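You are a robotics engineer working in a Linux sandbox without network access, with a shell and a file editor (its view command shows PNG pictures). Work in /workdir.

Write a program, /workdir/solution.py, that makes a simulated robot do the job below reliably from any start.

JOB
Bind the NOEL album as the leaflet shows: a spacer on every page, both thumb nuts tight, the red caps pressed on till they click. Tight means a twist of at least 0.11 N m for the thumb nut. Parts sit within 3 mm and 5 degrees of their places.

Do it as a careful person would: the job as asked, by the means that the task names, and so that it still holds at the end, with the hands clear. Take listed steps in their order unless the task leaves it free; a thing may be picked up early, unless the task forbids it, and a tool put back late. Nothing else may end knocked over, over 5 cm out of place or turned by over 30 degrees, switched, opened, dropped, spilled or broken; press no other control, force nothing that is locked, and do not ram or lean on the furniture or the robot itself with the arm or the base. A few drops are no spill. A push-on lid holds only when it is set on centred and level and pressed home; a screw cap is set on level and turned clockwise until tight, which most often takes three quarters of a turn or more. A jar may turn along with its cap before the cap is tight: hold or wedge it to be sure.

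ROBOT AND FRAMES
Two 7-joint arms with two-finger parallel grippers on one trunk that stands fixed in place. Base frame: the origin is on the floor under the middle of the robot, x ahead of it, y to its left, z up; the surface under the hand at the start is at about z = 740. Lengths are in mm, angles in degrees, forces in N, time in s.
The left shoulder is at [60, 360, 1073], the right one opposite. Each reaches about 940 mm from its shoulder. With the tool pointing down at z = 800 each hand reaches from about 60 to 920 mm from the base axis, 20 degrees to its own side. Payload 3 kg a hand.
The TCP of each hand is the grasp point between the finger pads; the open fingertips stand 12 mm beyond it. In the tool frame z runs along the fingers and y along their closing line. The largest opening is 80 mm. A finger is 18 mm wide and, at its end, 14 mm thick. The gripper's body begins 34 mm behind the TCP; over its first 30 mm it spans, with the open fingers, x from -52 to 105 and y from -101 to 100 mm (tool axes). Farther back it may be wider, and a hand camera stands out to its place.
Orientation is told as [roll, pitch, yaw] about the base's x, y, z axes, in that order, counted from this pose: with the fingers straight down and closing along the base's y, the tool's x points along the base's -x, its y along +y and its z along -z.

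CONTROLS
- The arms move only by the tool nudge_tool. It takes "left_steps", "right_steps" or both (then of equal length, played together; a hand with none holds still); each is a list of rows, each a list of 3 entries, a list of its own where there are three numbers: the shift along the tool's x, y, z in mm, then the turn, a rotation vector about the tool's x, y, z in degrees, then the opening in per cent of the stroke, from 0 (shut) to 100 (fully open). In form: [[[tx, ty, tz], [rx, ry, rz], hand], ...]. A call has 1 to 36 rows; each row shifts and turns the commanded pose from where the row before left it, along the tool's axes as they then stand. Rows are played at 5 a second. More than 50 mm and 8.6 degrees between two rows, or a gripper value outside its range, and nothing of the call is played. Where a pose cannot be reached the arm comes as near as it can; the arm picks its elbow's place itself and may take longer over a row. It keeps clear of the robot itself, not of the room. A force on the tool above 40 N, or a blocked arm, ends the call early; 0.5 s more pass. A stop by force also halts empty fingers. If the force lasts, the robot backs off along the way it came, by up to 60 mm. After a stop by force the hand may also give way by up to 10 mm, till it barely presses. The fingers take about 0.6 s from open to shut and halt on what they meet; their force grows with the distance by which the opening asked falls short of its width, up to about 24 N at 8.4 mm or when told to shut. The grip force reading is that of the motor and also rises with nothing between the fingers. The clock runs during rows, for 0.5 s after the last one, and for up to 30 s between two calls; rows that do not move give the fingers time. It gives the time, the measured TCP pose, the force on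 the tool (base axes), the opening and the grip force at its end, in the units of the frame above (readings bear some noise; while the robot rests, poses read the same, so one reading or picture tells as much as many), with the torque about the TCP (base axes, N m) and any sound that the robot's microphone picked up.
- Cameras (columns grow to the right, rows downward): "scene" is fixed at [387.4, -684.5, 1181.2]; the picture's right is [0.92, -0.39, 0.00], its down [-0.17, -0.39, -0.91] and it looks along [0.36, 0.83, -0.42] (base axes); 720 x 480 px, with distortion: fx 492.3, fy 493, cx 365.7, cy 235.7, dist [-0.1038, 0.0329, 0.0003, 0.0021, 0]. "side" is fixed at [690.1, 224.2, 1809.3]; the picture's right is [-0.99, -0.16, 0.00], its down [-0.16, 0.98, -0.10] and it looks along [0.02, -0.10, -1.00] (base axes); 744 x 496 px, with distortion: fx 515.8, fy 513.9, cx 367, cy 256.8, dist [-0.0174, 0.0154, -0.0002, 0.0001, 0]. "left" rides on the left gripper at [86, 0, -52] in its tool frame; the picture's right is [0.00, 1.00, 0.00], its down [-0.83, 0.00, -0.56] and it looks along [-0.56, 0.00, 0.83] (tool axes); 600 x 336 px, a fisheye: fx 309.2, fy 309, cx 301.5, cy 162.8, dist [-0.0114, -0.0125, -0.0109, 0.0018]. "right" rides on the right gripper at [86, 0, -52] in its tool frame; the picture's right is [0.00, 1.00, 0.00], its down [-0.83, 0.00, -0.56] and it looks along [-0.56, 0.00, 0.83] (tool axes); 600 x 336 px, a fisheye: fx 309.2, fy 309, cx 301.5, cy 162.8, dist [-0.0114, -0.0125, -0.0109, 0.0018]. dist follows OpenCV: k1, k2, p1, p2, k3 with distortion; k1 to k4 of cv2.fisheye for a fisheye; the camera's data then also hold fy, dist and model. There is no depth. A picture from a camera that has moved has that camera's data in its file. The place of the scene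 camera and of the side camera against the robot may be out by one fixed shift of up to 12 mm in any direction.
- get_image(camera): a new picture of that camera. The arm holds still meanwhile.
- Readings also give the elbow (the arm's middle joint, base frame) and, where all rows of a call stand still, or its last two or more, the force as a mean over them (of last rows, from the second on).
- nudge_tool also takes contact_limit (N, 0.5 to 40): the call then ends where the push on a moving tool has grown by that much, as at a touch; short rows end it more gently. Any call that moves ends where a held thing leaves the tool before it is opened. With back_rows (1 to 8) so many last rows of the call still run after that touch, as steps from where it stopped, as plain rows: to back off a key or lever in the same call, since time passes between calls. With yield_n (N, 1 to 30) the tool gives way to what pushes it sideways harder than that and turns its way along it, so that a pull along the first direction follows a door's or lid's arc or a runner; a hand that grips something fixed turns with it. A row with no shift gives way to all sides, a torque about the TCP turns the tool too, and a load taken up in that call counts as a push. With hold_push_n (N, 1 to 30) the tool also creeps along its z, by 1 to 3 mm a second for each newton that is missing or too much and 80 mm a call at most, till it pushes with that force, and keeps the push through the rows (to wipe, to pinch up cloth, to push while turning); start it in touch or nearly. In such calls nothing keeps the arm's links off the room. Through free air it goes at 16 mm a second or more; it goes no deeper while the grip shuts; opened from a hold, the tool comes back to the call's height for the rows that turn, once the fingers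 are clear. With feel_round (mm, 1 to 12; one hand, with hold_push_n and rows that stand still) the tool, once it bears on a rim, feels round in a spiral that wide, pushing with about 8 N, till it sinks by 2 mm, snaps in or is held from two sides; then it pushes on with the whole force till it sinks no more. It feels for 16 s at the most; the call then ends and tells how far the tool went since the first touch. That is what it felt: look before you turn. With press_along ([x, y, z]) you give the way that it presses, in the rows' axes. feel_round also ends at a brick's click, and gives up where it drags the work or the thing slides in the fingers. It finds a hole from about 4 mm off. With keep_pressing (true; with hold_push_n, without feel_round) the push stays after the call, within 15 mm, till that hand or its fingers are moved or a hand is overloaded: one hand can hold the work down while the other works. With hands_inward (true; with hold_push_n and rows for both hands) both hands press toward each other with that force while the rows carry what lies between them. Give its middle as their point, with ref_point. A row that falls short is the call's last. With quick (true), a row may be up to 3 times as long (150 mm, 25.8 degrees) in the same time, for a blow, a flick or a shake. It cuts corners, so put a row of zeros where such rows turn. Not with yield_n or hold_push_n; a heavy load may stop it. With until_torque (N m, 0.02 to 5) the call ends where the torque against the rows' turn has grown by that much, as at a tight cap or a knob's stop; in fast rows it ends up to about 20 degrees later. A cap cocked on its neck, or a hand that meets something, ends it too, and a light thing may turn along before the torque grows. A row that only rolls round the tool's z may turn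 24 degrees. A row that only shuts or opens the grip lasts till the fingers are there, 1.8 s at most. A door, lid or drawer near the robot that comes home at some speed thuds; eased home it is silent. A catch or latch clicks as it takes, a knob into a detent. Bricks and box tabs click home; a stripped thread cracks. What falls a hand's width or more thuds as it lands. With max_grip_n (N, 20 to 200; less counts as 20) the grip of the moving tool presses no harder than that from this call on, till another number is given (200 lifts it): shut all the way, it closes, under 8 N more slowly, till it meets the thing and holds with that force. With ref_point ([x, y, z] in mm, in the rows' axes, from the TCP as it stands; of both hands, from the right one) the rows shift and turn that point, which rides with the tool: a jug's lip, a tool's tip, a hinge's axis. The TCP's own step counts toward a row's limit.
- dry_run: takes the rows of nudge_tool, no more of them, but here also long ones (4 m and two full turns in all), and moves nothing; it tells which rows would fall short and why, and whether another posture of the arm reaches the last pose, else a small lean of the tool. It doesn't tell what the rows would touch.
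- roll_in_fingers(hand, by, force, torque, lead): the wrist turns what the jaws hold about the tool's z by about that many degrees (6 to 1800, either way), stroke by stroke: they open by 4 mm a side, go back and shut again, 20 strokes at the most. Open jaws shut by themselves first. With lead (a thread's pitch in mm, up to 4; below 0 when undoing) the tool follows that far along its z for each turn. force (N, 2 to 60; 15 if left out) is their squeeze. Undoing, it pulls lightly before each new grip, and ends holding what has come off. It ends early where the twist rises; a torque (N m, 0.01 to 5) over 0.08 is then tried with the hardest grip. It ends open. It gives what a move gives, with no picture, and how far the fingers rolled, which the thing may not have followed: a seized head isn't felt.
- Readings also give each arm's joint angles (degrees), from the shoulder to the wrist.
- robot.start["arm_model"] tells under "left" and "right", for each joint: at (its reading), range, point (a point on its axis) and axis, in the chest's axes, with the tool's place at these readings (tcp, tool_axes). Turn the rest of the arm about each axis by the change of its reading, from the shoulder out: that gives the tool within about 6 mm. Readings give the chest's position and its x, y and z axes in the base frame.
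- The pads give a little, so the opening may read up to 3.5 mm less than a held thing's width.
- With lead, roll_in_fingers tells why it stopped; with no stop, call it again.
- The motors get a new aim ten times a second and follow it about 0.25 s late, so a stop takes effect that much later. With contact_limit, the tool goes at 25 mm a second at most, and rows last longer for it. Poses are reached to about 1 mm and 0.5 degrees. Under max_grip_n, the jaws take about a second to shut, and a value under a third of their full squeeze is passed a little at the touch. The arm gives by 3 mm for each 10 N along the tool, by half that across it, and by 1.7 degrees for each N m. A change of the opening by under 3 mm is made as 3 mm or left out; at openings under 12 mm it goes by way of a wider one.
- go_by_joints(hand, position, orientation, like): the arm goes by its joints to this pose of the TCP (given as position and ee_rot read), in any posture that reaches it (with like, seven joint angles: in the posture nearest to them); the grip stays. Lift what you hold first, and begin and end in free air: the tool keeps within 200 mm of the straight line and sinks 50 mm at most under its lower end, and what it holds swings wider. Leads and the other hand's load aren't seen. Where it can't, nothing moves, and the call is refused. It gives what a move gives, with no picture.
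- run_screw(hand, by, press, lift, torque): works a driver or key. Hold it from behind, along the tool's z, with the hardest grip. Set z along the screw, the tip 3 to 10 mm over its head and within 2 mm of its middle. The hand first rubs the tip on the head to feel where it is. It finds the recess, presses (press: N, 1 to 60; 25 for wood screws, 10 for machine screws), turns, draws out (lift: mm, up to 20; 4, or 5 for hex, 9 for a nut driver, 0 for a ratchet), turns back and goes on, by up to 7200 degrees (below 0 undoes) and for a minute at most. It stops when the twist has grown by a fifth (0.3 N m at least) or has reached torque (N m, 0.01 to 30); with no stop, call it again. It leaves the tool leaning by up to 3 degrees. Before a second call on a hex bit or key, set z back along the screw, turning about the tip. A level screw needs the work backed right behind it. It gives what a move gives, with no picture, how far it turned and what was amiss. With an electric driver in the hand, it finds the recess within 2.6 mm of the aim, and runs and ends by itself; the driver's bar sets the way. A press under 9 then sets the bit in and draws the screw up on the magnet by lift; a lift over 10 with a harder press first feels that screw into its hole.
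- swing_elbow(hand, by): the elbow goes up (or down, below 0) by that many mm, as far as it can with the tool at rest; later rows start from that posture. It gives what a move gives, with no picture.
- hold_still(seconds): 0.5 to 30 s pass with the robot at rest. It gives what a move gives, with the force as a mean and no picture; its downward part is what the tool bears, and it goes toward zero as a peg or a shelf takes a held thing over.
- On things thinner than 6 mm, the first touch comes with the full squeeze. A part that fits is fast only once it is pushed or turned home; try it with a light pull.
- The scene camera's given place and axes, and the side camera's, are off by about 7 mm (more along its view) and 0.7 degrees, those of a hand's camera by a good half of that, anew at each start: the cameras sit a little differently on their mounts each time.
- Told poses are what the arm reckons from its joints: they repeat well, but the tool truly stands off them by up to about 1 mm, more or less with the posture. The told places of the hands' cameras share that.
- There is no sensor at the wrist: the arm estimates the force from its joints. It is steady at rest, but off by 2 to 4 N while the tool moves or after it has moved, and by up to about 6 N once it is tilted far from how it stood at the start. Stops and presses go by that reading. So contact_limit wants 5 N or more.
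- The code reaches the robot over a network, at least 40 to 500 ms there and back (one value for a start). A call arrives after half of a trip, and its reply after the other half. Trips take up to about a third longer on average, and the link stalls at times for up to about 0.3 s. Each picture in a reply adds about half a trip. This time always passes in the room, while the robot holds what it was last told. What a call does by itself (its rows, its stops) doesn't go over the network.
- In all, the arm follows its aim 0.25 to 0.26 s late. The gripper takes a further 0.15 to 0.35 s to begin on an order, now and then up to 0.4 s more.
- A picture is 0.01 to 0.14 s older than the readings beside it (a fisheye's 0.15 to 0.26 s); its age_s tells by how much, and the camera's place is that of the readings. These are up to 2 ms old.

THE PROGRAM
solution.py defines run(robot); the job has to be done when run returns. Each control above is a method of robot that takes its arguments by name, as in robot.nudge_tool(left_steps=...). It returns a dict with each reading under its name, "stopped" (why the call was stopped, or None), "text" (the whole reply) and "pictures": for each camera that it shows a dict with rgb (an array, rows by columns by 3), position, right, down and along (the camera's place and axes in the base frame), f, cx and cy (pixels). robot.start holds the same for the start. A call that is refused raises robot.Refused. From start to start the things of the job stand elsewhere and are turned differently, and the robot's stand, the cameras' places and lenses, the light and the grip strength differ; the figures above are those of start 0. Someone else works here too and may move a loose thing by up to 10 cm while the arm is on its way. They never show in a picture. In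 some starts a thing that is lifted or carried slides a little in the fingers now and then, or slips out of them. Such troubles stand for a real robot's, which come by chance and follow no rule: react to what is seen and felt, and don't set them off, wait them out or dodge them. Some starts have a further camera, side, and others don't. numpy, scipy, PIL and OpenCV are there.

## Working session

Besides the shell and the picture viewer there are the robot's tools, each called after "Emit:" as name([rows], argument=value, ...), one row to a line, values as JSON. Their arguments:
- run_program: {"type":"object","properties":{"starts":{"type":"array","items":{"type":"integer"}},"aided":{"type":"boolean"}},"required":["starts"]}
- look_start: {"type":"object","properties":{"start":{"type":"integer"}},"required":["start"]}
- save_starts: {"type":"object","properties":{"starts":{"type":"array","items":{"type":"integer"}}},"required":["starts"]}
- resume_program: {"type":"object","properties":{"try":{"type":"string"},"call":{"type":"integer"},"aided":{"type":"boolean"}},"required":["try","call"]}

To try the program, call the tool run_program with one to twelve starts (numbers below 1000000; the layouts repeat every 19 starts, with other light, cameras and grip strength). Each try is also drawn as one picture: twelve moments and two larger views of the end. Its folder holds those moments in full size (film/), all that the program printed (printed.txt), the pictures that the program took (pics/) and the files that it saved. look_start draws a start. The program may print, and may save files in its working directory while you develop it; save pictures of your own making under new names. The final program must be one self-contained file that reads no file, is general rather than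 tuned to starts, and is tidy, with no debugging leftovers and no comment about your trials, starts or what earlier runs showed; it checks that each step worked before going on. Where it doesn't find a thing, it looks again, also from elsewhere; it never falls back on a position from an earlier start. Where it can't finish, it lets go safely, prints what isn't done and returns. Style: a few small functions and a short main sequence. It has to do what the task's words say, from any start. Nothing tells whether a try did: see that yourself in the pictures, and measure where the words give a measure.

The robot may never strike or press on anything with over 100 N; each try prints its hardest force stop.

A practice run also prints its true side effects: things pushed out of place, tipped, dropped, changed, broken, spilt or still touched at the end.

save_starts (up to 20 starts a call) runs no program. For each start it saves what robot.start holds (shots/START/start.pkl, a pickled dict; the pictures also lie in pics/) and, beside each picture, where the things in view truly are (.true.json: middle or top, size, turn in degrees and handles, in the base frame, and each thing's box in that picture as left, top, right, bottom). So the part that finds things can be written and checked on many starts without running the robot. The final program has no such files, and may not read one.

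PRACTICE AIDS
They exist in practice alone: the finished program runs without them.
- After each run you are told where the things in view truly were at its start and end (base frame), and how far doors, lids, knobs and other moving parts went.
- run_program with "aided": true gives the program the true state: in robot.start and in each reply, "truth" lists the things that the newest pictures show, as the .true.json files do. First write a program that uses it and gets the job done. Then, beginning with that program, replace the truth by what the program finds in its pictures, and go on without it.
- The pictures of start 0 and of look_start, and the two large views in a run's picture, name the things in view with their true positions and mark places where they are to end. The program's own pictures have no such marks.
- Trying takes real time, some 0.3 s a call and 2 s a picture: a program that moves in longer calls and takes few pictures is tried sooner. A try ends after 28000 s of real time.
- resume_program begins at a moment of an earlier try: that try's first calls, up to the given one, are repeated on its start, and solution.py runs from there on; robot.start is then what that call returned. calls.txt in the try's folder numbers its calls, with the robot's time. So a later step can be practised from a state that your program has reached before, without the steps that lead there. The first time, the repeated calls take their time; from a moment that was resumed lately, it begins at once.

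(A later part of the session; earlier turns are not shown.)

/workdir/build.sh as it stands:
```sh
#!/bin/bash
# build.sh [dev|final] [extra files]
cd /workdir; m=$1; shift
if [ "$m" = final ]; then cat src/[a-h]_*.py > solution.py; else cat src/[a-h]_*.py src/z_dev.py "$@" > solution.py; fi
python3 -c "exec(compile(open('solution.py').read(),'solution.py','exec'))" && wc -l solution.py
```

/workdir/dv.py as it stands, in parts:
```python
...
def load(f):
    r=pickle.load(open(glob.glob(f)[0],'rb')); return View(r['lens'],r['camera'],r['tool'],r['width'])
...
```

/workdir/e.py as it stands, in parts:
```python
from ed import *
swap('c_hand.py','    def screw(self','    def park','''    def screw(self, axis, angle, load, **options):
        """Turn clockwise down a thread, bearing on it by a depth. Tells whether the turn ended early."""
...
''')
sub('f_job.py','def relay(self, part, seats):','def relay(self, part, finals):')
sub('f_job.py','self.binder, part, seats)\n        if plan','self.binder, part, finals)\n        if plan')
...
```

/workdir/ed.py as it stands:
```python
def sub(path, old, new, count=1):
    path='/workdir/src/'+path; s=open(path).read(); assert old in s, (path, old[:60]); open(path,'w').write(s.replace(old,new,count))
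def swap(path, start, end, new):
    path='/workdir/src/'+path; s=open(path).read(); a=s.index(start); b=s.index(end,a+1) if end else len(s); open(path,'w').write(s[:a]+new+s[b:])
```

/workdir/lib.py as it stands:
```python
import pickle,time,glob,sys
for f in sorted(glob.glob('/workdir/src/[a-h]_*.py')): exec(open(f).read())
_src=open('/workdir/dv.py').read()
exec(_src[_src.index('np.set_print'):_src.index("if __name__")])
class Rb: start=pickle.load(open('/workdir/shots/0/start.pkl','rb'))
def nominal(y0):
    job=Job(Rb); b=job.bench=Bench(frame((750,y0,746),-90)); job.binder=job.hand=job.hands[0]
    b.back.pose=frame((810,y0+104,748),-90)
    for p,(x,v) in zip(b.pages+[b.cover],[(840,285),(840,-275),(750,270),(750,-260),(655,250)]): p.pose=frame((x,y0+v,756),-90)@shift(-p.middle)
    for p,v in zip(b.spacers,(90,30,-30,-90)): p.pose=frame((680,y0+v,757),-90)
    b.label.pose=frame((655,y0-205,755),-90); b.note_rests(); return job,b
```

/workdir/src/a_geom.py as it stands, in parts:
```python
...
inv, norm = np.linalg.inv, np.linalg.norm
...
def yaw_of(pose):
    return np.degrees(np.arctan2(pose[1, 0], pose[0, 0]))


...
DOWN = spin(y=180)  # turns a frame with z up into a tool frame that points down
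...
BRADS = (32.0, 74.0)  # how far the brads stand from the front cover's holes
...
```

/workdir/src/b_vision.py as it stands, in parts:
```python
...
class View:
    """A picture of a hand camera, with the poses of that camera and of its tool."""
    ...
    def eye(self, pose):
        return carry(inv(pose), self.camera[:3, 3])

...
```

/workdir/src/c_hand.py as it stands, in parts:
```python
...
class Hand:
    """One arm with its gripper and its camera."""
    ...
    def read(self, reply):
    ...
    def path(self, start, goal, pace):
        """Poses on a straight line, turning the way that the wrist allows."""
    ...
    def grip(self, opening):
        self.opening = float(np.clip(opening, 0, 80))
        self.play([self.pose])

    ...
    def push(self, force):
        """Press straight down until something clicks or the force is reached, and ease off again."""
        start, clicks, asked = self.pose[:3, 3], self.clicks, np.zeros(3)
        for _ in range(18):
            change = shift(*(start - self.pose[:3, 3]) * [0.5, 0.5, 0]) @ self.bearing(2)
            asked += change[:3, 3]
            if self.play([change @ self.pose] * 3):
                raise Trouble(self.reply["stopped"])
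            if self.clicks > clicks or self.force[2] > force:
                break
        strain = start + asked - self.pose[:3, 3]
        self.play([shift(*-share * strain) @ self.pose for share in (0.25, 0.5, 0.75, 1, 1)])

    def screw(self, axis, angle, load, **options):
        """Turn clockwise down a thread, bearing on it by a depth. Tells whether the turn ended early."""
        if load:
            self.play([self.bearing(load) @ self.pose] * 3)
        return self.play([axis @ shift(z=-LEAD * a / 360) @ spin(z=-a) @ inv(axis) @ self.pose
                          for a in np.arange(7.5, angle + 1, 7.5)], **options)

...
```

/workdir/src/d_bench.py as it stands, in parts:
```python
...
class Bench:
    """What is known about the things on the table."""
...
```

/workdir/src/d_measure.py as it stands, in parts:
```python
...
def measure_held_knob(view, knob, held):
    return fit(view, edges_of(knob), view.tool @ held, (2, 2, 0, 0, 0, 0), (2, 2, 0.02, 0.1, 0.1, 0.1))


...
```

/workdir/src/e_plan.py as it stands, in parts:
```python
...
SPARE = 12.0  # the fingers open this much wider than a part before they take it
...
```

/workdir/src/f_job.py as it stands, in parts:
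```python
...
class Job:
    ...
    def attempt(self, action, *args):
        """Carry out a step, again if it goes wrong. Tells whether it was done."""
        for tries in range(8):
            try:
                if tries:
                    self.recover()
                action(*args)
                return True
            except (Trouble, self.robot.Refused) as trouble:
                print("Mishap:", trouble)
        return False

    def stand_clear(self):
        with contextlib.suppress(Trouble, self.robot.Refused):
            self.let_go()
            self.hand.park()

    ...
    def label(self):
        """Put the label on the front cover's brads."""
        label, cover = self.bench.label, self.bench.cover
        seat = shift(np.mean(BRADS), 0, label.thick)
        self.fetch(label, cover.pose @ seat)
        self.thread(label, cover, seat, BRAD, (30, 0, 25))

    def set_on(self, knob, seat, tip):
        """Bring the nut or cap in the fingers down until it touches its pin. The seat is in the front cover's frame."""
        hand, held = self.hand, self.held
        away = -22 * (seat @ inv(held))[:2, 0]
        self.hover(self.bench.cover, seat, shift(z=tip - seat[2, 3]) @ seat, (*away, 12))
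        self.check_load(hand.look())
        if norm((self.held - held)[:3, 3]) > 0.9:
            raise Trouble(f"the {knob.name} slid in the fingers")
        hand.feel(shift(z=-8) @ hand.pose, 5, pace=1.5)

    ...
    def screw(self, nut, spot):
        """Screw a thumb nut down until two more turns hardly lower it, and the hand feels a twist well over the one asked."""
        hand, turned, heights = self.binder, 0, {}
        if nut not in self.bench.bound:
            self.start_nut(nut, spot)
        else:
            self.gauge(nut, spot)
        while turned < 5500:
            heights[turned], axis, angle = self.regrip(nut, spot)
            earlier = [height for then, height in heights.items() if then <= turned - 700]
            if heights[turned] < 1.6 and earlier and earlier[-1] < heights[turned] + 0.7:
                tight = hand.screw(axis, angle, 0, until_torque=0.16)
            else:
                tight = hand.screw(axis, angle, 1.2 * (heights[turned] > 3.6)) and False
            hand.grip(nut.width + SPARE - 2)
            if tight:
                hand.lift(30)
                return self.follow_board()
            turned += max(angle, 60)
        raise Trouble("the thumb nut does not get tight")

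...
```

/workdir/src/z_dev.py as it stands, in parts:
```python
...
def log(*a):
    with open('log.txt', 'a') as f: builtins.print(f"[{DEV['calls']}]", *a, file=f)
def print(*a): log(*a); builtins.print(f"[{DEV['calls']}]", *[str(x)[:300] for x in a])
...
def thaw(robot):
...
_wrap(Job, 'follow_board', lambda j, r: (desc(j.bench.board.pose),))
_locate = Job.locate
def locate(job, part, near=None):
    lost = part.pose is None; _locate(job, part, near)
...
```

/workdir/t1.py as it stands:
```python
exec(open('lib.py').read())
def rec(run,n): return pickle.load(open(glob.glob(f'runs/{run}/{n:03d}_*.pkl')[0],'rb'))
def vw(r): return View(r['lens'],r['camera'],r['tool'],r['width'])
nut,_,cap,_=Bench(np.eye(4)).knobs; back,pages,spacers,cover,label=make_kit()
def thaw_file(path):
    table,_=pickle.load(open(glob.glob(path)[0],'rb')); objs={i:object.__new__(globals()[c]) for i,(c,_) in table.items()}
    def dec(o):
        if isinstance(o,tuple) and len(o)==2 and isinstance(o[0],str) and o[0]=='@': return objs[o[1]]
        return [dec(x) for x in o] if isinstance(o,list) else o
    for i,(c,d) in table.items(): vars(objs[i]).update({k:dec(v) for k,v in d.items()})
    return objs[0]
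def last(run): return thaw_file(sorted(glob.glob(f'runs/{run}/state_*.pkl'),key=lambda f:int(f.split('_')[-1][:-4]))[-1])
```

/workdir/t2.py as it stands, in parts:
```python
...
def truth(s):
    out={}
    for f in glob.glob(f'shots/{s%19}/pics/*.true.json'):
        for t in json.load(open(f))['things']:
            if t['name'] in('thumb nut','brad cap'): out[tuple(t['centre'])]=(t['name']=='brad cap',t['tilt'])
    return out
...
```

```bash
cd /workdir && cat src/e_plan.py && sed -n 75,190p src/d_bench.py
```

```text
# ------------------------------------------------------------------ choosing grips and places

SPARE = 12.0  # the fingers open this much wider than a part before they take it


def gap(ground, tool, part):
    """How far a hand that is about to grip the part stands above the things under it."""
    points = carry(tool, underside(part.width, part.width + SPARE))
    return (points[:, 2] - ground(points)).min()


def handiest(grips):
    return [grip for _, grip in sorted(grips, key=lambda g: g[0])]


def flat_grips(part, final):
    """Tool poses in a flat part's frame, handiest first. A final grip keeps the holes in view."""
    long = part.ends[1] > 50
    if final:
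        best, spots = (46, range(22, 53, 6)) if long else (0, [0])
    else:
        best, spots = part.middle, range(part.ends[0] + 12, part.ends[1] - 11, 6)
    grips = []
    for x, flip, roll, pitch, lap in itertools.product(spots, (0,) if final else (0, 180), (0, 1.5, -1.5, 3, -3, 4.5, -4.5),
                                                       (0, 5, -5), (2.5, 1, -0.8)):
        sink = part.thick + lap + part.half * abs(np.sin(np.radians(roll)))
        cost = abs(x - best) / 15 + abs(roll) + abs(pitch) / 4 + (2.5 - lap) ** 2 / 2 + flip / 1000
        grips.append((cost, shift(x, 0, -sink) @ spin(roll, pitch) @ spin(z=flip) @ shift(z=FINGER) @ DOWN))
    return handiest(grips)


def knob_grip(tips, pitch, aside=0.0):
    """A tool pose in the frame of an upright nut or cap, with the fingertips at a height."""
    return shift(z=tips) @ spin(y=pitch) @ shift(aside, 0, FINGER) @ DOWN


def upright_grips(knob, pitches, asides):
    """Tool poses in the frame of an upright nut or cap, handiest first."""
    return handiest((abs(pitch) / 5 + abs(aside) + (tips - 2.5) ** 2 / 2, spin(z=yaw) @ knob_grip(tips, pitch, aside))
                    for yaw, pitch, aside, tips in itertools.product(range(0, 360, 15), pitches, asides, (2.5, 3.5, 5.5, 7))
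                    if tips <= knob.height - 5)


def any_grips(part):
    """The grips with which a part may be moved from where it lies, handiest first."""
    if isinstance(part, Flat):
        return flat_grips(part, False)
    if part.upright:
        return upright_grips(part, (0, 5, -5, 12, -12, 20), (0, 3, -3, 5.5, -5.5))
    middle, tilt = shift(z=part.height / 2), 90 * round(tilt_of(part.pose) / 90)
    return handiest((-lean / 10 - depth, middle @ spin(y=lean - tilt) @ spin(z=flip) @ shift(z=FINGER - depth) @ DOWN)
                    for lean, flip, depth in itertools.product((38, 32, 25, 0), (0, 180), (2.5, 1, 0)))


def final_grips(hand, part, seat):
    """The grips with which a hand can bring a part to its seat, handiest first.

    At the end of the arm's reach, a flat part may have to lean a little, and a nut or cap is gripped aslant."""
    if isinstance(part, Knob):
        shares = {pitch: np.mean([hand.can(seat @ spin(z=yaw) @ knob_grip(3, pitch)) for yaw in range(0, 360, 5)])
                  for pitch in (0, -4, 4, -8, 8, -12, -16)}
        return upright_grips(part, [pitch for pitch, share in shares.items() if share >= 0.7 * max(shares.values())], [0])
    grips = flat_grips(part, True)
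    leans = [tilt_of(inv(seat @ grip) @ hand.leaning(seat @ grip, seat[:3, 3], 6)) for grip in grips]
    return handiest((lean, grip) for lean, grip in zip(np.round(leans), grips) if lean < 6)


def serves(hand, ground, part, tool, leeway=0.0):
    return hand.can(tool, leeway) and gap(ground, tool, part) >= 0.6 - leeway


def first_serving(hand, ground, part, pose, grips):
    """The first of some final grips with which a hand can take a part from a pose, if there is one."""
    if tilt_of(pose) < 45:
        return next((grip for grip in grips if serves(hand, ground, part, pose @ grip)), None)


def flat_stands(bench, part):
    """Poses in which a flat part lies firmly on the row of spacers and their rests, or else on the board."""
    ground = bench.ground([part], 0)
    taken = zone(bench.known([part] + bench.row + [spacer for spacer in bench.spacers if spacer not in bench.bound]), 5)
    local = np.array(list(itertools.product(np.arange(*part.ends, 2.0), np.arange(-part.half, part.half + 1, 2.0), [0])))
    level = frame((0, 0, 0), yaw_of(bench.back.pose))
    spots = [rest.centre + level[:3, 0] * along for along in sorted(range(-30, 30, 5), key=abs) for rest in bench.row]
    for spot in spots + bench.free_spots(part):
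        pose = shift(*spot[:2]) @ level @ shift(-part.middle)
        points = carry(pose, local)
        heights = ground(points)
        bearing = local[heights > heights.max() - 1.5] - [part.middle, 0, 0]
        margin = [min(20, np.ptp(part.ends) / 15), 6] if part.photo is None else [20, 6]
        if (bearing[:, :2].min(0) <= np.negative(margin)).all() and (bearing[:, :2].max(0) >= margin).all() and not taken(points).any():
            pose = shift(z=heights.max() + part.thick) @ pose
            yield pose, [pose]


def knob_stands(bench, knob):
    """Free places for a nut or cap: how it will stand there, and the poses in which it may be let go.

    One that lies or stands on its head is let go leaning, so that it tips over by a quarter turn in all, or else as it is."""
    tilt = 90 * round(tilt_of(knob.pose) / 90)
    yaws = yaw_of(knob.pose @ spin(y=-tilt)) + np.array(sorted(range(-180, 180, 15), key=abs))
    for spot in bench.free_spots(knob):
        yield knob.posed(spot, yaws[0], max(0, tilt - 90)), [knob.posed(spot, yaw, max(0, tilt - 62)) for yaw in yaws]
        if tilt:
            yield knob.posed(spot, yaws[0], tilt), [knob.posed(spot, yaws[0], tilt)]


def relay_plan(bench, hands, binder, part, finals):
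    """A hand, its grip, the pose to let go in and the pose that the part then takes.

    There the binding hand can take the part with one of the final grips; with none given, any free place will do."""
    ground, holders = bench.ground([part]), []
    for hand in hands:
        grips = (grip for grip in any_grips(part) if serves(hand, ground, part, part.pose @ grip))
        holders += [(hand, grip) for grip in itertools.islice(grips, 40)]
    stands = (flat_stands if isinstance(part, Flat) else knob_stands)(bench, part)
    for stand, releases in itertools.islice(stands, 250 if holders else 0):
        reaching = [(hand, grip) for hand, grip in holders if hand.slack(stand @ DOWN) > -30]
        if reaching and (not finals or first_serving(binder, ground, part, stand, finals) is not None):
            for (hand, grip), release in itertools.product(reaching, releases):
                if serves(hand, ground, part, release @ grip):
                    return hand, grip, release, stand
    return None


def easiest_seat(hand, ground, knob, seats, grip):
    """Of seats that differ only in their turn, the one that leaves the hand most room."""
    def ease(seat):
        tool = seat @ grip
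        return min(hand.slack(tool), 9) - abs(hand.twist(tool)) / 100 - 50 * (abs(hand.twist(tool)) > 150) + 5 * min(gap(ground, tool, knob), 0)
    return max(seats, key=ease)


def screwing_axis(hand, seat):
    """The seat of a nut, leant as little toward a distant shoulder as the nut's play allows."""
    tool = seat @ shift(z=15) @ DOWN
    return hand.leaning(tool, seat[:3, 3], 1.5) @ inv(tool) @ seat


def longest_stroke(hand, axis, grip):
    """The longest clockwise stroke that a hand can make with a grip on a nut: its angle and the nut's pose at its start."""
    def fine(yaw):
        tool = axis @ spin(z=-yaw) @ grip
        return hand.can(tool, 1) and abs(hand.twist(tool)) < 150

    yaws = max((list(yaws) for good, yaws in itertools.groupby(np.arange(0, 720, 7.5), fine) if good), key=len, default=[0])
    return min(270, yaws[-1] - yaws[0]), axis @ spin(z=-yaws[0])
        self.rests = [Flat("peg", (-2, 2), 2, 4, BLUE, pose=self.board.pose @ shift(x, y, 4)) for x, y in PEGS]
        for part in self.flats[1:]:
            if part.pose is not None and part.pose[2, 3] > BOARD_TOP + REST:
                middle, length = frame((*part.centre[:2], BOARD_TOP + REST), yaw_of(part.pose)), np.ptp(part.ends)
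                if length > 90:
                    self.rests += [Flat("rest", (-4, 4), 20, REST, BLUE, pose=middle @ shift(3.5 + way * length)) for way in (-0.316, 0.316)]
                else:
                    x, y = (6, 13) if part in self.spacers else (20, 6)
                    self.rests.append(Flat("rest", (-x, x), y, REST, BLUE, pose=middle))
                    self.row += self.rests[-1:] * (part in self.spacers)

    def note_bump(self, tool, opening):
        """Something stands under one of the fingertips."""
        for side in (-1, 1):
            self.bumps.append(Flat("bump", (-6, 6), 5, 1, DARK, pose=tool @ shift(0, side * (opening / 2 + 7), FINGER)))

    def resting(self, part, pose):
        """The pose that a flat part takes when it falls straight down from a pose."""
        middle = levelled(pose @ shift(part.middle))
        local = np.array(list(itertools.product(np.arange(*part.ends, 2.0) - part.middle, np.arange(1 - part.half, part.half, 2.0))))
        heights = self.ground([part], 0)(carry(middle, np.c_[local, 0 * local[:, 0]]))
        z, along, across = optimize.linprog([1, 0, 0], -np.c_[np.ones(len(local)), local], -heights, bounds=[(0, None)] + [(-0.5, 0.5)] * 2).x
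        tilt = spin(*np.degrees(np.arctan([across, -along])))
        return frame((*middle[:2, 3], z), yaw_of(pose)) @ tilt @ shift(-part.middle, 0, part.thick)

    def fit_flat(self, view, part, rough):
        """Refine a rough pose from above, trying also how the part would lie on what is there."""
        pose, agreed = fit(view, edges_of(part), rough, (4, 4, 0, 0, 0, 3), (4, 4, 3, 0.3, 0.3, 3))
        results = [(levelled(pose), agreed)]
        if self.rests:
            pixel = view.project(carry(rough, [part.middle, 0, 0]))
            for _ in range(2):
                rough = self.resting(part, rough)
                centre = carry(rough, [part.middle, 0, 0])
                rough = shift(*view.onto(pixel, centre[2]) - centre) @ rough
            results.append(fit(view, edges_of(part), rough, (9, 5, 0, 0, 0, 3), (5, 5, 3, 3, 2, 3)))
        return max(results, key=lambda result: result[1])

    def find_flats(self, views, wanted, yaws=range(0, 180, 5)):
        """Give the wanted flat parts their poses from pictures taken from above."""
        found = []
        for part, view in itertools.product({part.name: part for part in wanted}.values(), views):
            count = 2 + sum(part.name == other.name for other in self.flats)
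            centre = view.onto([view.lens["cx"], view.lens["cy"]], BOARD_TOP + part.thick + REST * (part is not self.back))
            for likeness, rough in match(view, part, centre, yaws, count):
                if likeness > 0.35 and self.near(carry(rough, [part.middle, 0, 0])):
                    pose, agreed = self.fit_flat(view, part, rough)
                    found.append((likeness + agreed - norm(view.eye(pose @ shift(part.middle))[:2]) / 1500, part.name, pose))
        for score, name, pose in sorted(found, key=lambda f: -f[0]):
            part = next((part for part in wanted if part.name == name and part.pose is None), None)
            if part and score > 0.85 and not self.taken(part, pose):
                part.pose = pose

    def near(self, point):
        """Whether a point lies on the board or on the table beside it, short of the leaflet."""
        x, y, _ = carry(inv(self.board.pose), point)
        return abs(x) < self.board.ends[1] + 110 and -self.board.half - 45 < y < self.board.half + 12

    def taken(self, part, pose):
        """Whether a known part lies at that pose. One that fell may lie on others."""
        others = self.known(self.knobs + self.rests)
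        if part.fallen:
            return any(norm((other.pose - pose)[:2, 3]) < 12 for other in others if part in self.spacers)
        middle_line = carry(pose, [(x, 0, 0) for x in np.linspace(part.ends[0] + 6, part.ends[1] - 6, 12)])
        return zone(others, 0)(middle_line).mean() > 0.3

    def knob_spots(self, views, knob):
        """Where pictures from above suggest that a nut or cap stands, likeliest first, with the likelihood."""
        found, disc = [], np.argwhere(norm(np.indices((11, 11)) - 5, axis=0) < 5.5) - 5
        ground, taken = self.ground(self.knobs, 0), zone([other for other in self.knobs if other.pose is not None], 6)
        for view in views:
            image, valid, points = view.plan(frame(view.onto([view.lens["cx"], view.lens["cy"]], BOARD_TOP + 8)), (260, 300), 1.0)
            bare = view.without((part.pose, part.extent) for part in self.known())
            score = roundness(image) * ndimage.minimum_filter(valid, 13, mode="constant")
            for cell in np.argwhere((score == ndimage.maximum_filter(score, 13)) & (score > 0.35)):
                point = points[tuple(cell)]
                pixel = view.project(point[None])
                for _ in range(2):
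                    point = view.onto(pixel[0], ground(point) + 8)
                slant = norm(point[:2] - view.camera[:2, 3]) / (view.camera[2, 3] - point[2])
                doubt = 1.5 * knob.discord(image[tuple((cell + disc).T)]) + 0.1 * slant ** 2 + 0.3 * (not bare.sees(pixel)[0])
                if self.near(point) and not taken(point):
                    found.append((score[tuple(cell)] - doubt, point - [0, 0, 8]))
        spots = []
        for likelihood, point in sorted(found, key=lambda f: -f[0]):
            if all(norm(point[:2] - other[:2]) > 13 for _, other in spots):
                spots.append((likelihood, point))
        return spots

    def move_album(self, motion):
        for part in self.bound:
            part.pose = motion @ part.pose

    def move_board(self, pose):
        """Note that the board has slid, and the loose things on it too."""
        motion = frame((*pose[:2, 3], BOARD_TOP), yaw_of(pose)) @ inv(self.board.pose)
        for part in [part for part in self.known(self.bound) if self.inside(part.centre) > 0] + [self.board]:
            part.pose = motion @ part.pose

    def busy(self, without):
        """A function that tells which points the fingers or a flat part may yet need."""
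        loose = [part for part in self.flats if part.pose is not None and part not in self.bound + without]
        beside, lane = zone(loose + [self.back], 34), zone(self.row, 56 if set(loose) & set(self.pages) else 0)
        return lambda points: beside(points) | lane(points)

    def free_spots(self, part):
        """Points of the board with room for the fingers all round, those in easy reach of both hands first."""
        points = carry(self.board.pose, [(x, y, 0) for x in range(-390, 391, 15) for y in range(-120, 121, 15)])
        points = points[~zone(self.known([part]), 26)(points) & ~self.busy([part])(points)]
        return sorted(points, key=lambda point: point[0] + 0.7 * abs(point[1]))
```

```bash
cd /workdir && cat dv.py && cat t2.py | head -60 && python3 - <<'E'
import pickle,numpy as np,glob
np.set_printoptions(precision=1,suppress=True)
T=pickle.load(open('runs/019_start16/truth.pkl','rb'))
tr={c:t for c,n,t in T if n=='get_image'}
for n,c,name in [(76,243,'thumb nut'),(77,246,'thumb nut'),(78,252,'thumb nut'),(82,268,'thumb nut'),(83,271,'thumb nut'),(94,310,'thumb nut'),(95,313,'thumb nut'),(140,587,'cap'),(141,590,'cap'),(142,592,'cap'),(146,606,'cap'),(147,609,'cap'),(152,630,'cap'),(153,633,'cap'),(154,635,'cap')]:
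    r=pickle.load(open(glob.glob(f'runs/019_start16/{n:03d}_*.pkl')[0],'rb'))
    ts=[t for t in tr[c] if name in t['name']]
    t=min(ts,key=lambda t:np.linalg.norm(np.array(t['centre'])-r['tool'][:3,3]))
    print(n,c,(np.linalg.inv(r['tool'])@np.r_[t['centre'],1])[:3],{k:v for k,v in t.items() if k not in('name','box','centre')})
E
```

```text
import pickle,time,sys,glob
exec(open('/workdir/src/a_geom.py').read()); exec(open('/workdir/src/b_vision.py').read())
np.set_printoptions(precision=2,suppress=True,linewidth=170)
def load(f):
    r=pickle.load(open(glob.glob(f)[0],'rb')); return View(r['lens'],r['camera'],r['tool'],r['width'])
def bright(v): return (np.clip(v.rgb/np.percentile(v.rgb,98),0,1)**0.7*255).astype(np.uint8)
def draw(v,pairs=(),s=2):
    im=cv2.resize(bright(v),None,fx=s,fy=s,interpolation=cv2.INTER_CUBIC)
    for model,pose in pairs:
        for u in v.project(carry(pose,model(v.eye(pose))[:,:3])): cv2.circle(im,tuple(((u+0.5)*s-0.5).round().astype(int)),1,(255,0,255),-1)
    return im
def desc(T): return np.r_[T[:3,3],lean_and_yaw(T)[0][:2],lean_and_yaw(T)[1]]
def sheet(ims,cols,out='/workdir/v/a.png',names=None):
    ims=[np.ascontiguousarray(i) for i in ims]
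    for i,n in zip(ims,names or []): cv2.putText(i,n,(5,14),0,0.5,(255,255,0),1)
    h=max(i.shape[0] for i in ims); w=max(i.shape[1] for i in ims)
    ims=[cv2.copyMakeBorder(i,0,h-i.shape[0],0,w-i.shape[1],0) for i in ims]
    while len(ims)%cols: ims.append(ims[0]*0)
    cv2.imwrite(out,np.vstack([np.hstack(ims[i:i+cols]) for i in range(0,len(ims),cols)])[...,::-1])
if __name__=='__main__':
    run,cols,s=sys.argv[1],int(sys.argv[2]),float(sys.argv[3])
    fs=[glob.glob(f'/workdir/runs/{run}*/{int(n):03d}_*.pkl')[0] for n in sys.argv[4:]]
    sheet([draw(load(f),(),s) for f in fs],cols,names=[f.split('/')[-1][:-4] for f in fs])
exec(open('t1.py').read())
import json
def truth(s):
    out={}
    for f in glob.glob(f'shots/{s%19}/pics/*.true.json'):
        for t in json.load(open(f))['things']:
            if t['name'] in('thumb nut','brad cap'): out[tuple(t['centre'])]=(t['name']=='brad cap',t['tilt'])
    return out
def bench_of(r):
    P=r['poses']; b=Bench(P[-1][1])
    for p,(n,T) in zip(b.flats+b.knobs,P): p.pose=T
    return b
GAINS=pickle.load(open('v/gains.pkl','rb'))
def states(run): return sorted(glob.glob(f'runs/{run}/state_*.pkl'),key=lambda f:int(f.split('_')[-1][:-4]))
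def wb(run,r,side):
    g=np.array(BLUE)/GAINS[run,side] if (run,side) in GAINS else np.ones(3); g=g/g.mean()
    return View({**r['lens'],'rgb':np.minimum(r['lens']['rgb']*g,255).astype(np.uint8)},r['camera'],r['tool'],r['width'])
76 243 [-1.3 -1.4  9.1] {'size': [17.0, 17.0, 12.0], 'yaw': -91.0, 'tilt': 0, 'foot_top_z': [746.0, 758.0]}
77 246 [-1.4  0.3  9. ] {'size': [17.0, 17.0, 12.0], 'yaw': 51.0, 'tilt': 0, 'foot_top_z': [795.0, 807.0]}
78 252 [-0.9  1.   9. ] {'size': [17.0, 17.0, 12.0], 'yaw': 52.0, 'tilt': 0, 'foot_top_z': [786.0, 798.0]}
82 268 [ 0.  -0.5  9.3] {'size': [17.0, 17.0, 12.0], 'yaw': -91.0, 'tilt': 0, 'foot_top_z': [746.0, 758.0]}
83 271 [-0.3  0.8  9.1] {'size': [17.0, 17.0, 12.0], 'yaw': 36.0, 'tilt': 0, 'foot_top_z': [794.0, 806.0]}
94 310 [-0.3  0.   8.5] {'size': [17.0, 17.0, 12.0], 'yaw': -112.0, 'tilt': 0, 'foot_top_z': [746.0, 758.0]}
95 313 [-1.3  1.   8.5] {'size': [17.0, 17.0, 12.0], 'yaw': -43.0, 'tilt': 0, 'foot_top_z': [795.0, 807.0]}
140 587 [ 1.5 -0.   9.7] {'size': [14.0, 14.0, 9.0], 'yaw': 19.0, 'tilt': 0, 'foot_top_z': [746.0, 755.0]}
141 590 [ 1.6 -0.9 10. ] {'size': [14.0, 14.0, 9.0], 'yaw': -42.0, 'tilt': 2, 'foot_top_z': [796.0, 806.0]}
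142 592 [ 0.9 -1.1 11.3] {'size': [14.0, 14.0, 9.0], 'yaw': -42.0, 'tilt': 0, 'foot_top_z': [787.0, 796.0]}
146 606 [ 1.1 -0.6 10.2] {'size': [14.0, 14.0, 9.0], 'yaw': 20.0, 'tilt': 0, 'foot_top_z': [746.0, 755.0]}
147 609 [ 0.2 -0.6 12. ] {'size': [14.0, 14.0, 9.0], 'yaw': -41.0, 'tilt': 2, 'foot_top_z': [796.0, 806.0]}
152 630 [0.3 0.2 9.9] {'size': [14.0, 14.0, 9.0], 'yaw': 20.0, 'tilt': 1, 'foot_top_z': [746.0, 755.0]}
153 633 [ 0.2 -0.8 10. ] {'size': [14.0, 14.0, 9.0], 'yaw': -42.0, 'tilt': 1, 'foot_top_z': [797.0, 807.0]}
154 635 [ 1.  -1.  10.7] {'size': [14.0, 14.0, 9.0], 'yaw': -41.0, 'tilt': 2, 'foot_top_z': [787.0, 797.0]}
```

```bash
cd /workdir && python3 - <<'E'
import pickle,numpy as np,glob,os
np.set_printoptions(precision=2,suppress=True)
exec(open('t1.py').read())
def run(d):
    prev=None
    for f in sorted(glob.glob(f'runs/{d}/[0-9]*_*.pkl')):
        r=pickle.load(open(f,'rb'))
        if r['load'] in('thumb nut','cap'):
            v=View(r['lens'],r['camera'],r['tool'],r['width']); k=Bench(np.eye(4)).knobs[0 if r['load']!='cap' else 2]
            p,a=measure_held_knob(v,k,r['held']); h=inv(r['tool'])@p
            print(os.path.basename(f)[:12],r['load'][:5],h[:3,3],round(a,2),round(r['width'],1), round(yaw_of(r['tool']@DOWN)))
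run('019_start16')
E
python3 dv.py 019 3 0.9 76 77 78 146 147 154
```

```text
076_pick.pkl thumb [ 0.67  0.23 14.31] 0.89 15.9 -60
077_hover.pk thumb [-0.48  0.27 14.56] 0.76 15.9 83
078_set_on.p thumb [-0.62  0.27 14.59] 0.76 15.9 83
079_put.pkl thumb [ 0.47  0.16 14.35] 0.71 15.9 -59
082_pick.pkl thumb [ 1.67  0.24 14.74] 0.89 16.0 -45
083_hover.pk thumb [ 0.84  0.25 14.92] 0.9 16.0 83
084_set_on.p thumb [ 0.73  0.26 14.94] 0.81 16.0 83
085_put.pkl thumb [ 1.77  0.37 14.72] 0.84 16.0 -44
088_pick.pkl thumb [ 0.56  0.31 13.94] 0.92 16.1 -45
094_pick.pkl thumb [ 1.03  0.26 13.84] 0.94 15.9 15
095_hover.pk thumb [ 0.01  0.2  14.06] 0.79 15.9 83
096_set_on.p thumb [ 0.16  0.16 14.03] 0.79 15.9 83
097_put.pkl thumb [ 0.99  0.26 13.85] 0.82 15.9 15
100_pick.pkl thumb [-0.02  0.15 14.41] 0.93 15.9 15
101_hover.pk thumb [-0.74  0.02 14.56] 0.83 15.9 83
102_set_on.p thumb [-0.65  0.32 14.54] 0.78 15.9 83
114_pick.pkl thumb [ 0.45 -0.09 14.73] 0.82 15.9 0
115_put.pkl thumb [ 0.64 -0.18 14.73] 0.87 15.9 0
117_pick.pkl thumb [ 0.01  0.19 14.97] 0.88 15.9 0
118_hover.pk thumb [-0.46  0.32 15.01] 0.77 15.9 67
119_set_on.p thumb [-0.11  0.02 14.98] 0.74 15.9 68
137_pick.pkl cap [ 0.25 -0.38 14.9 ] 0.69 12.3 0
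138_put.pkl cap [ 0.22 -0.07 14.9 ] 0.62 12.3 0
140_pick.pkl cap [ 0.33  0.49 14.69] 0.7 12.3 0
141_hover.pk cap [ 0.5   0.61 14.69] 0.62 12.3 -61
142_set_on.p cap [ 2.    0.91 14.68] 0.57 12.1 -61
143_put.pkl cap [ 1.63  0.53 14.68] 0.59 12.1 0
146_pick.pkl cap [-0.76  0.61 14.9 ] 0.78 12.3 0
147_hover.pk cap [ 2.48  1.04 14.9 ] 0.56 12.1 -61
148_set_on.p cap [ 2.59  1.02 14.9 ] 0.57 12.1 -62
149_put.pkl cap [ 1.47  0.35 14.9 ] 0.62 12.1 0
152_pick.pkl cap [-0.86  0.65 15.27] 0.73 12.2 0
153_hover.pk cap [-0.89  0.8  15.27] 0.7 12.1 -62
154_set_on.p cap [-0.56  0.86 15.27] 0.65 12.1 -62
155_put.pkl cap [-0.9   0.66 15.27] 0.7 12.1 0
158_pick.pkl cap [-0.31  0.42 14.99] 0.73 12.3 0
159_hover.pk cap [-0.03  0.51 14.99] 0.6 12.3 -71
160_set_on.p cap [-0.12  0.58 14.99] 0.66 12.3 -71
163_pick.pkl cap [-0.13  0.36 15.14] 0.64 12.5 -60
164_hover.pk cap [ 0.24  0.4  15.09] 0.71 12.5 -72
165_set_on.p cap [ 0.03  0.71 15.12] 0.63 12.5 -72
```

View /workdir/v/a.png

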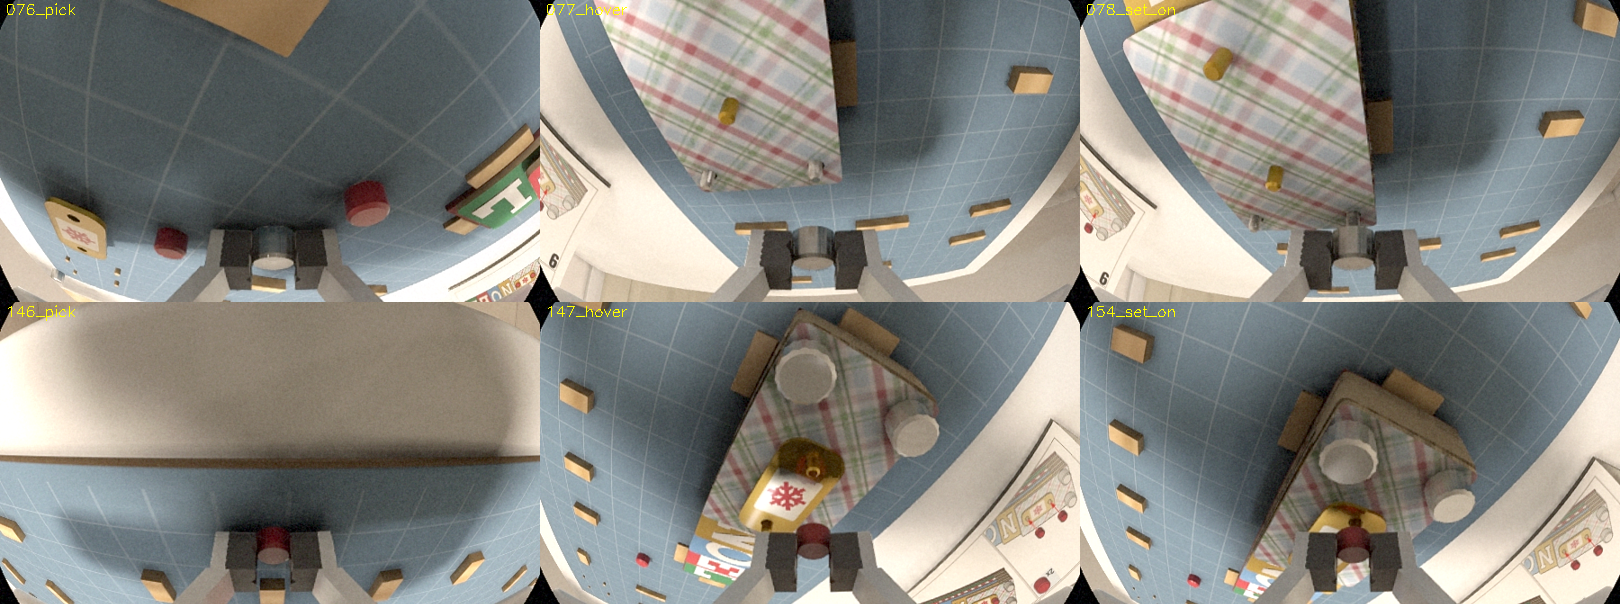

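```bash
cd /workdir && python3 - <<'E'
from ed import *
sub('f_job.py','''        if norm((self.held - held)[:3, 3]) > 0.9:
''','''        if (self.held - held)[0, 3] > 0.9:  # to the camera, sliding down looks like a shift along the tool's x
''')
sub('f_job.py','for tries in range(8):','for tries in range(10):')
sub('f_job.py','''            if heights[turned] < 1.6 and earlier and earlier[-1] < heights[turned] + 0.7:
                tight = hand.screw(axis, angle, 0, until_torque=0.16)
            else:
                tight = hand.screw(axis, angle, 1.2 * (heights[turned] > 3.6)) and False
            hand.grip(nut.width + SPARE - 2)
            if tight:
''','''            down = heights[turned] < 1.6 and earlier and earlier[-1] < heights[turned] + 0.7
            stalled = hand.screw(axis, angle, 1.2 * (heights[turned] > 3.6), **({"until_torque": 0.16} if down else {}))
            hand.grip(nut.width + SPARE - 2)
            if down and stalled:
''')
sub('c_hand.py','''        strain = start + asked - self.pose[:3, 3]
''','''        strain = asked + (start - self.pose[:3, 3]) * [0, 0, 1]
''')
E
cat > src/x5.py <<'E'
def experiment(robot):
    job=thaw(robot); b=job.bench
    _play=Hand.play
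    def play(h,poses,**o):
        r=_play(h,poses,**o)
        if sys._getframe(1).f_code.co_name in('push','feel'): log('    ',sys._getframe(1).f_code.co_name,h.pose[:3,3],h.force)
        return r
    Hand.play=play
    steps = [(cap, job.press, cap, (x, 0, b.label.thick)) for cap, x in zip(b.caps, BRADS)]
    while steps and job.attempt(*steps[0][1:]): steps.pop(0)
    job.stand_clear()
E
cat states.py; ls runs/019_start16/state* runs/018_start5/state*; python3 states.py 019_start16:567 018_start5:576 && ./build.sh dev src/y_states.py src/x5.py; head -3 runs/019_start16/calls.txt; grep -n "" runs/019_start16/calls.txt | tail -2 | cut -c1-150
```

```text
# states.py run_dir:call ...  -> src/y_states.py
exec(open('/workdir/t1.py').read())
import zlib,base64
out=[]
for a in sys.argv[1:]:
    run,call=a.split(':'); path=f'runs/{run}/state_{call}.pkl'; st=pickle.load(open(path,'rb'))
    t=[float(l.split()[1]) for l in open(f'runs/{run}/calls.txt') if l.split()[0]==call][0]
    for c,d in st[0].values():
        if c=='Flat' and d['name']=='front cover' and d.get('pattern') is None:
            R=[pickle.load(open(f,'rb')) for f in sorted(glob.glob(f'runs/{run}/[0-9]*.pkl'))]
            i=[k for k,r in enumerate(R) if r['load']=='front cover']
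            if i:
                r=R[i[0]-1]; v=vw(r); P,_=fit(v,edges_of(cover),dict(r['poses'])['front cover'],(6,6,0,0,0,3),(5,5,2,.5,.5,3)); d['pattern']=tints(v,cover,P)
    out.append((path,st,t))
open('src/y_states.py','w').write('STATES=%r\n'%base64.b64encode(zlib.compress(pickle.dumps(out))))
runs/018_start5/state_255.pkl
runs/018_start5/state_363.pkl
runs/018_start5/state_544.pkl
runs/018_start5/state_576.pkl
runs/018_start5/state_632.pkl
runs/018_start5/state_671.pkl
runs/019_start16/state_237.pkl
runs/019_start16/state_260.pkl
runs/019_start16/state_283.pkl
runs/019_start16/state_303.pkl
runs/019_start16/state_327.pkl
runs/019_start16/state_431.pkl
runs/019_start16/state_548.pkl
runs/019_start16/state_567.pkl
runs/019_start16/state_600.pkl
runs/019_start16/state_623.pkl
runs/019_start16/state_655.pkl
runs/019_start16/state_678.pkl
runs/019_start16/state_707.pkl
1778 solution.py
1 3.0 s nudge_tool
2 5.8 s nudge_tool
3 5.9 s get_image
706:706 1319.9 s nudge_tool
707:707 1323.7 s nudge_tool
```

```bash
cd /workdir && python3 - <<'E'
s=open('src/z_dev.py').read()
if 'pushlog' not in s:
    s=s.replace("_locate = Job.locate\n","""_play = Hand.play
def pushlog(h, poses, **o):
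    r = _play(h, poses, **o)
    if sys._getframe(1).f_code.co_name == 'push': log('    pushing', h.pose[:3, 3], h.force)
    return r
Hand.play = pushlog
_locate = Job.locate
""")
    open('src/z_dev.py','w').write(s)
E
./build.sh dev && cp -r src src_bak_020
```

```text
1772 solution.py
```

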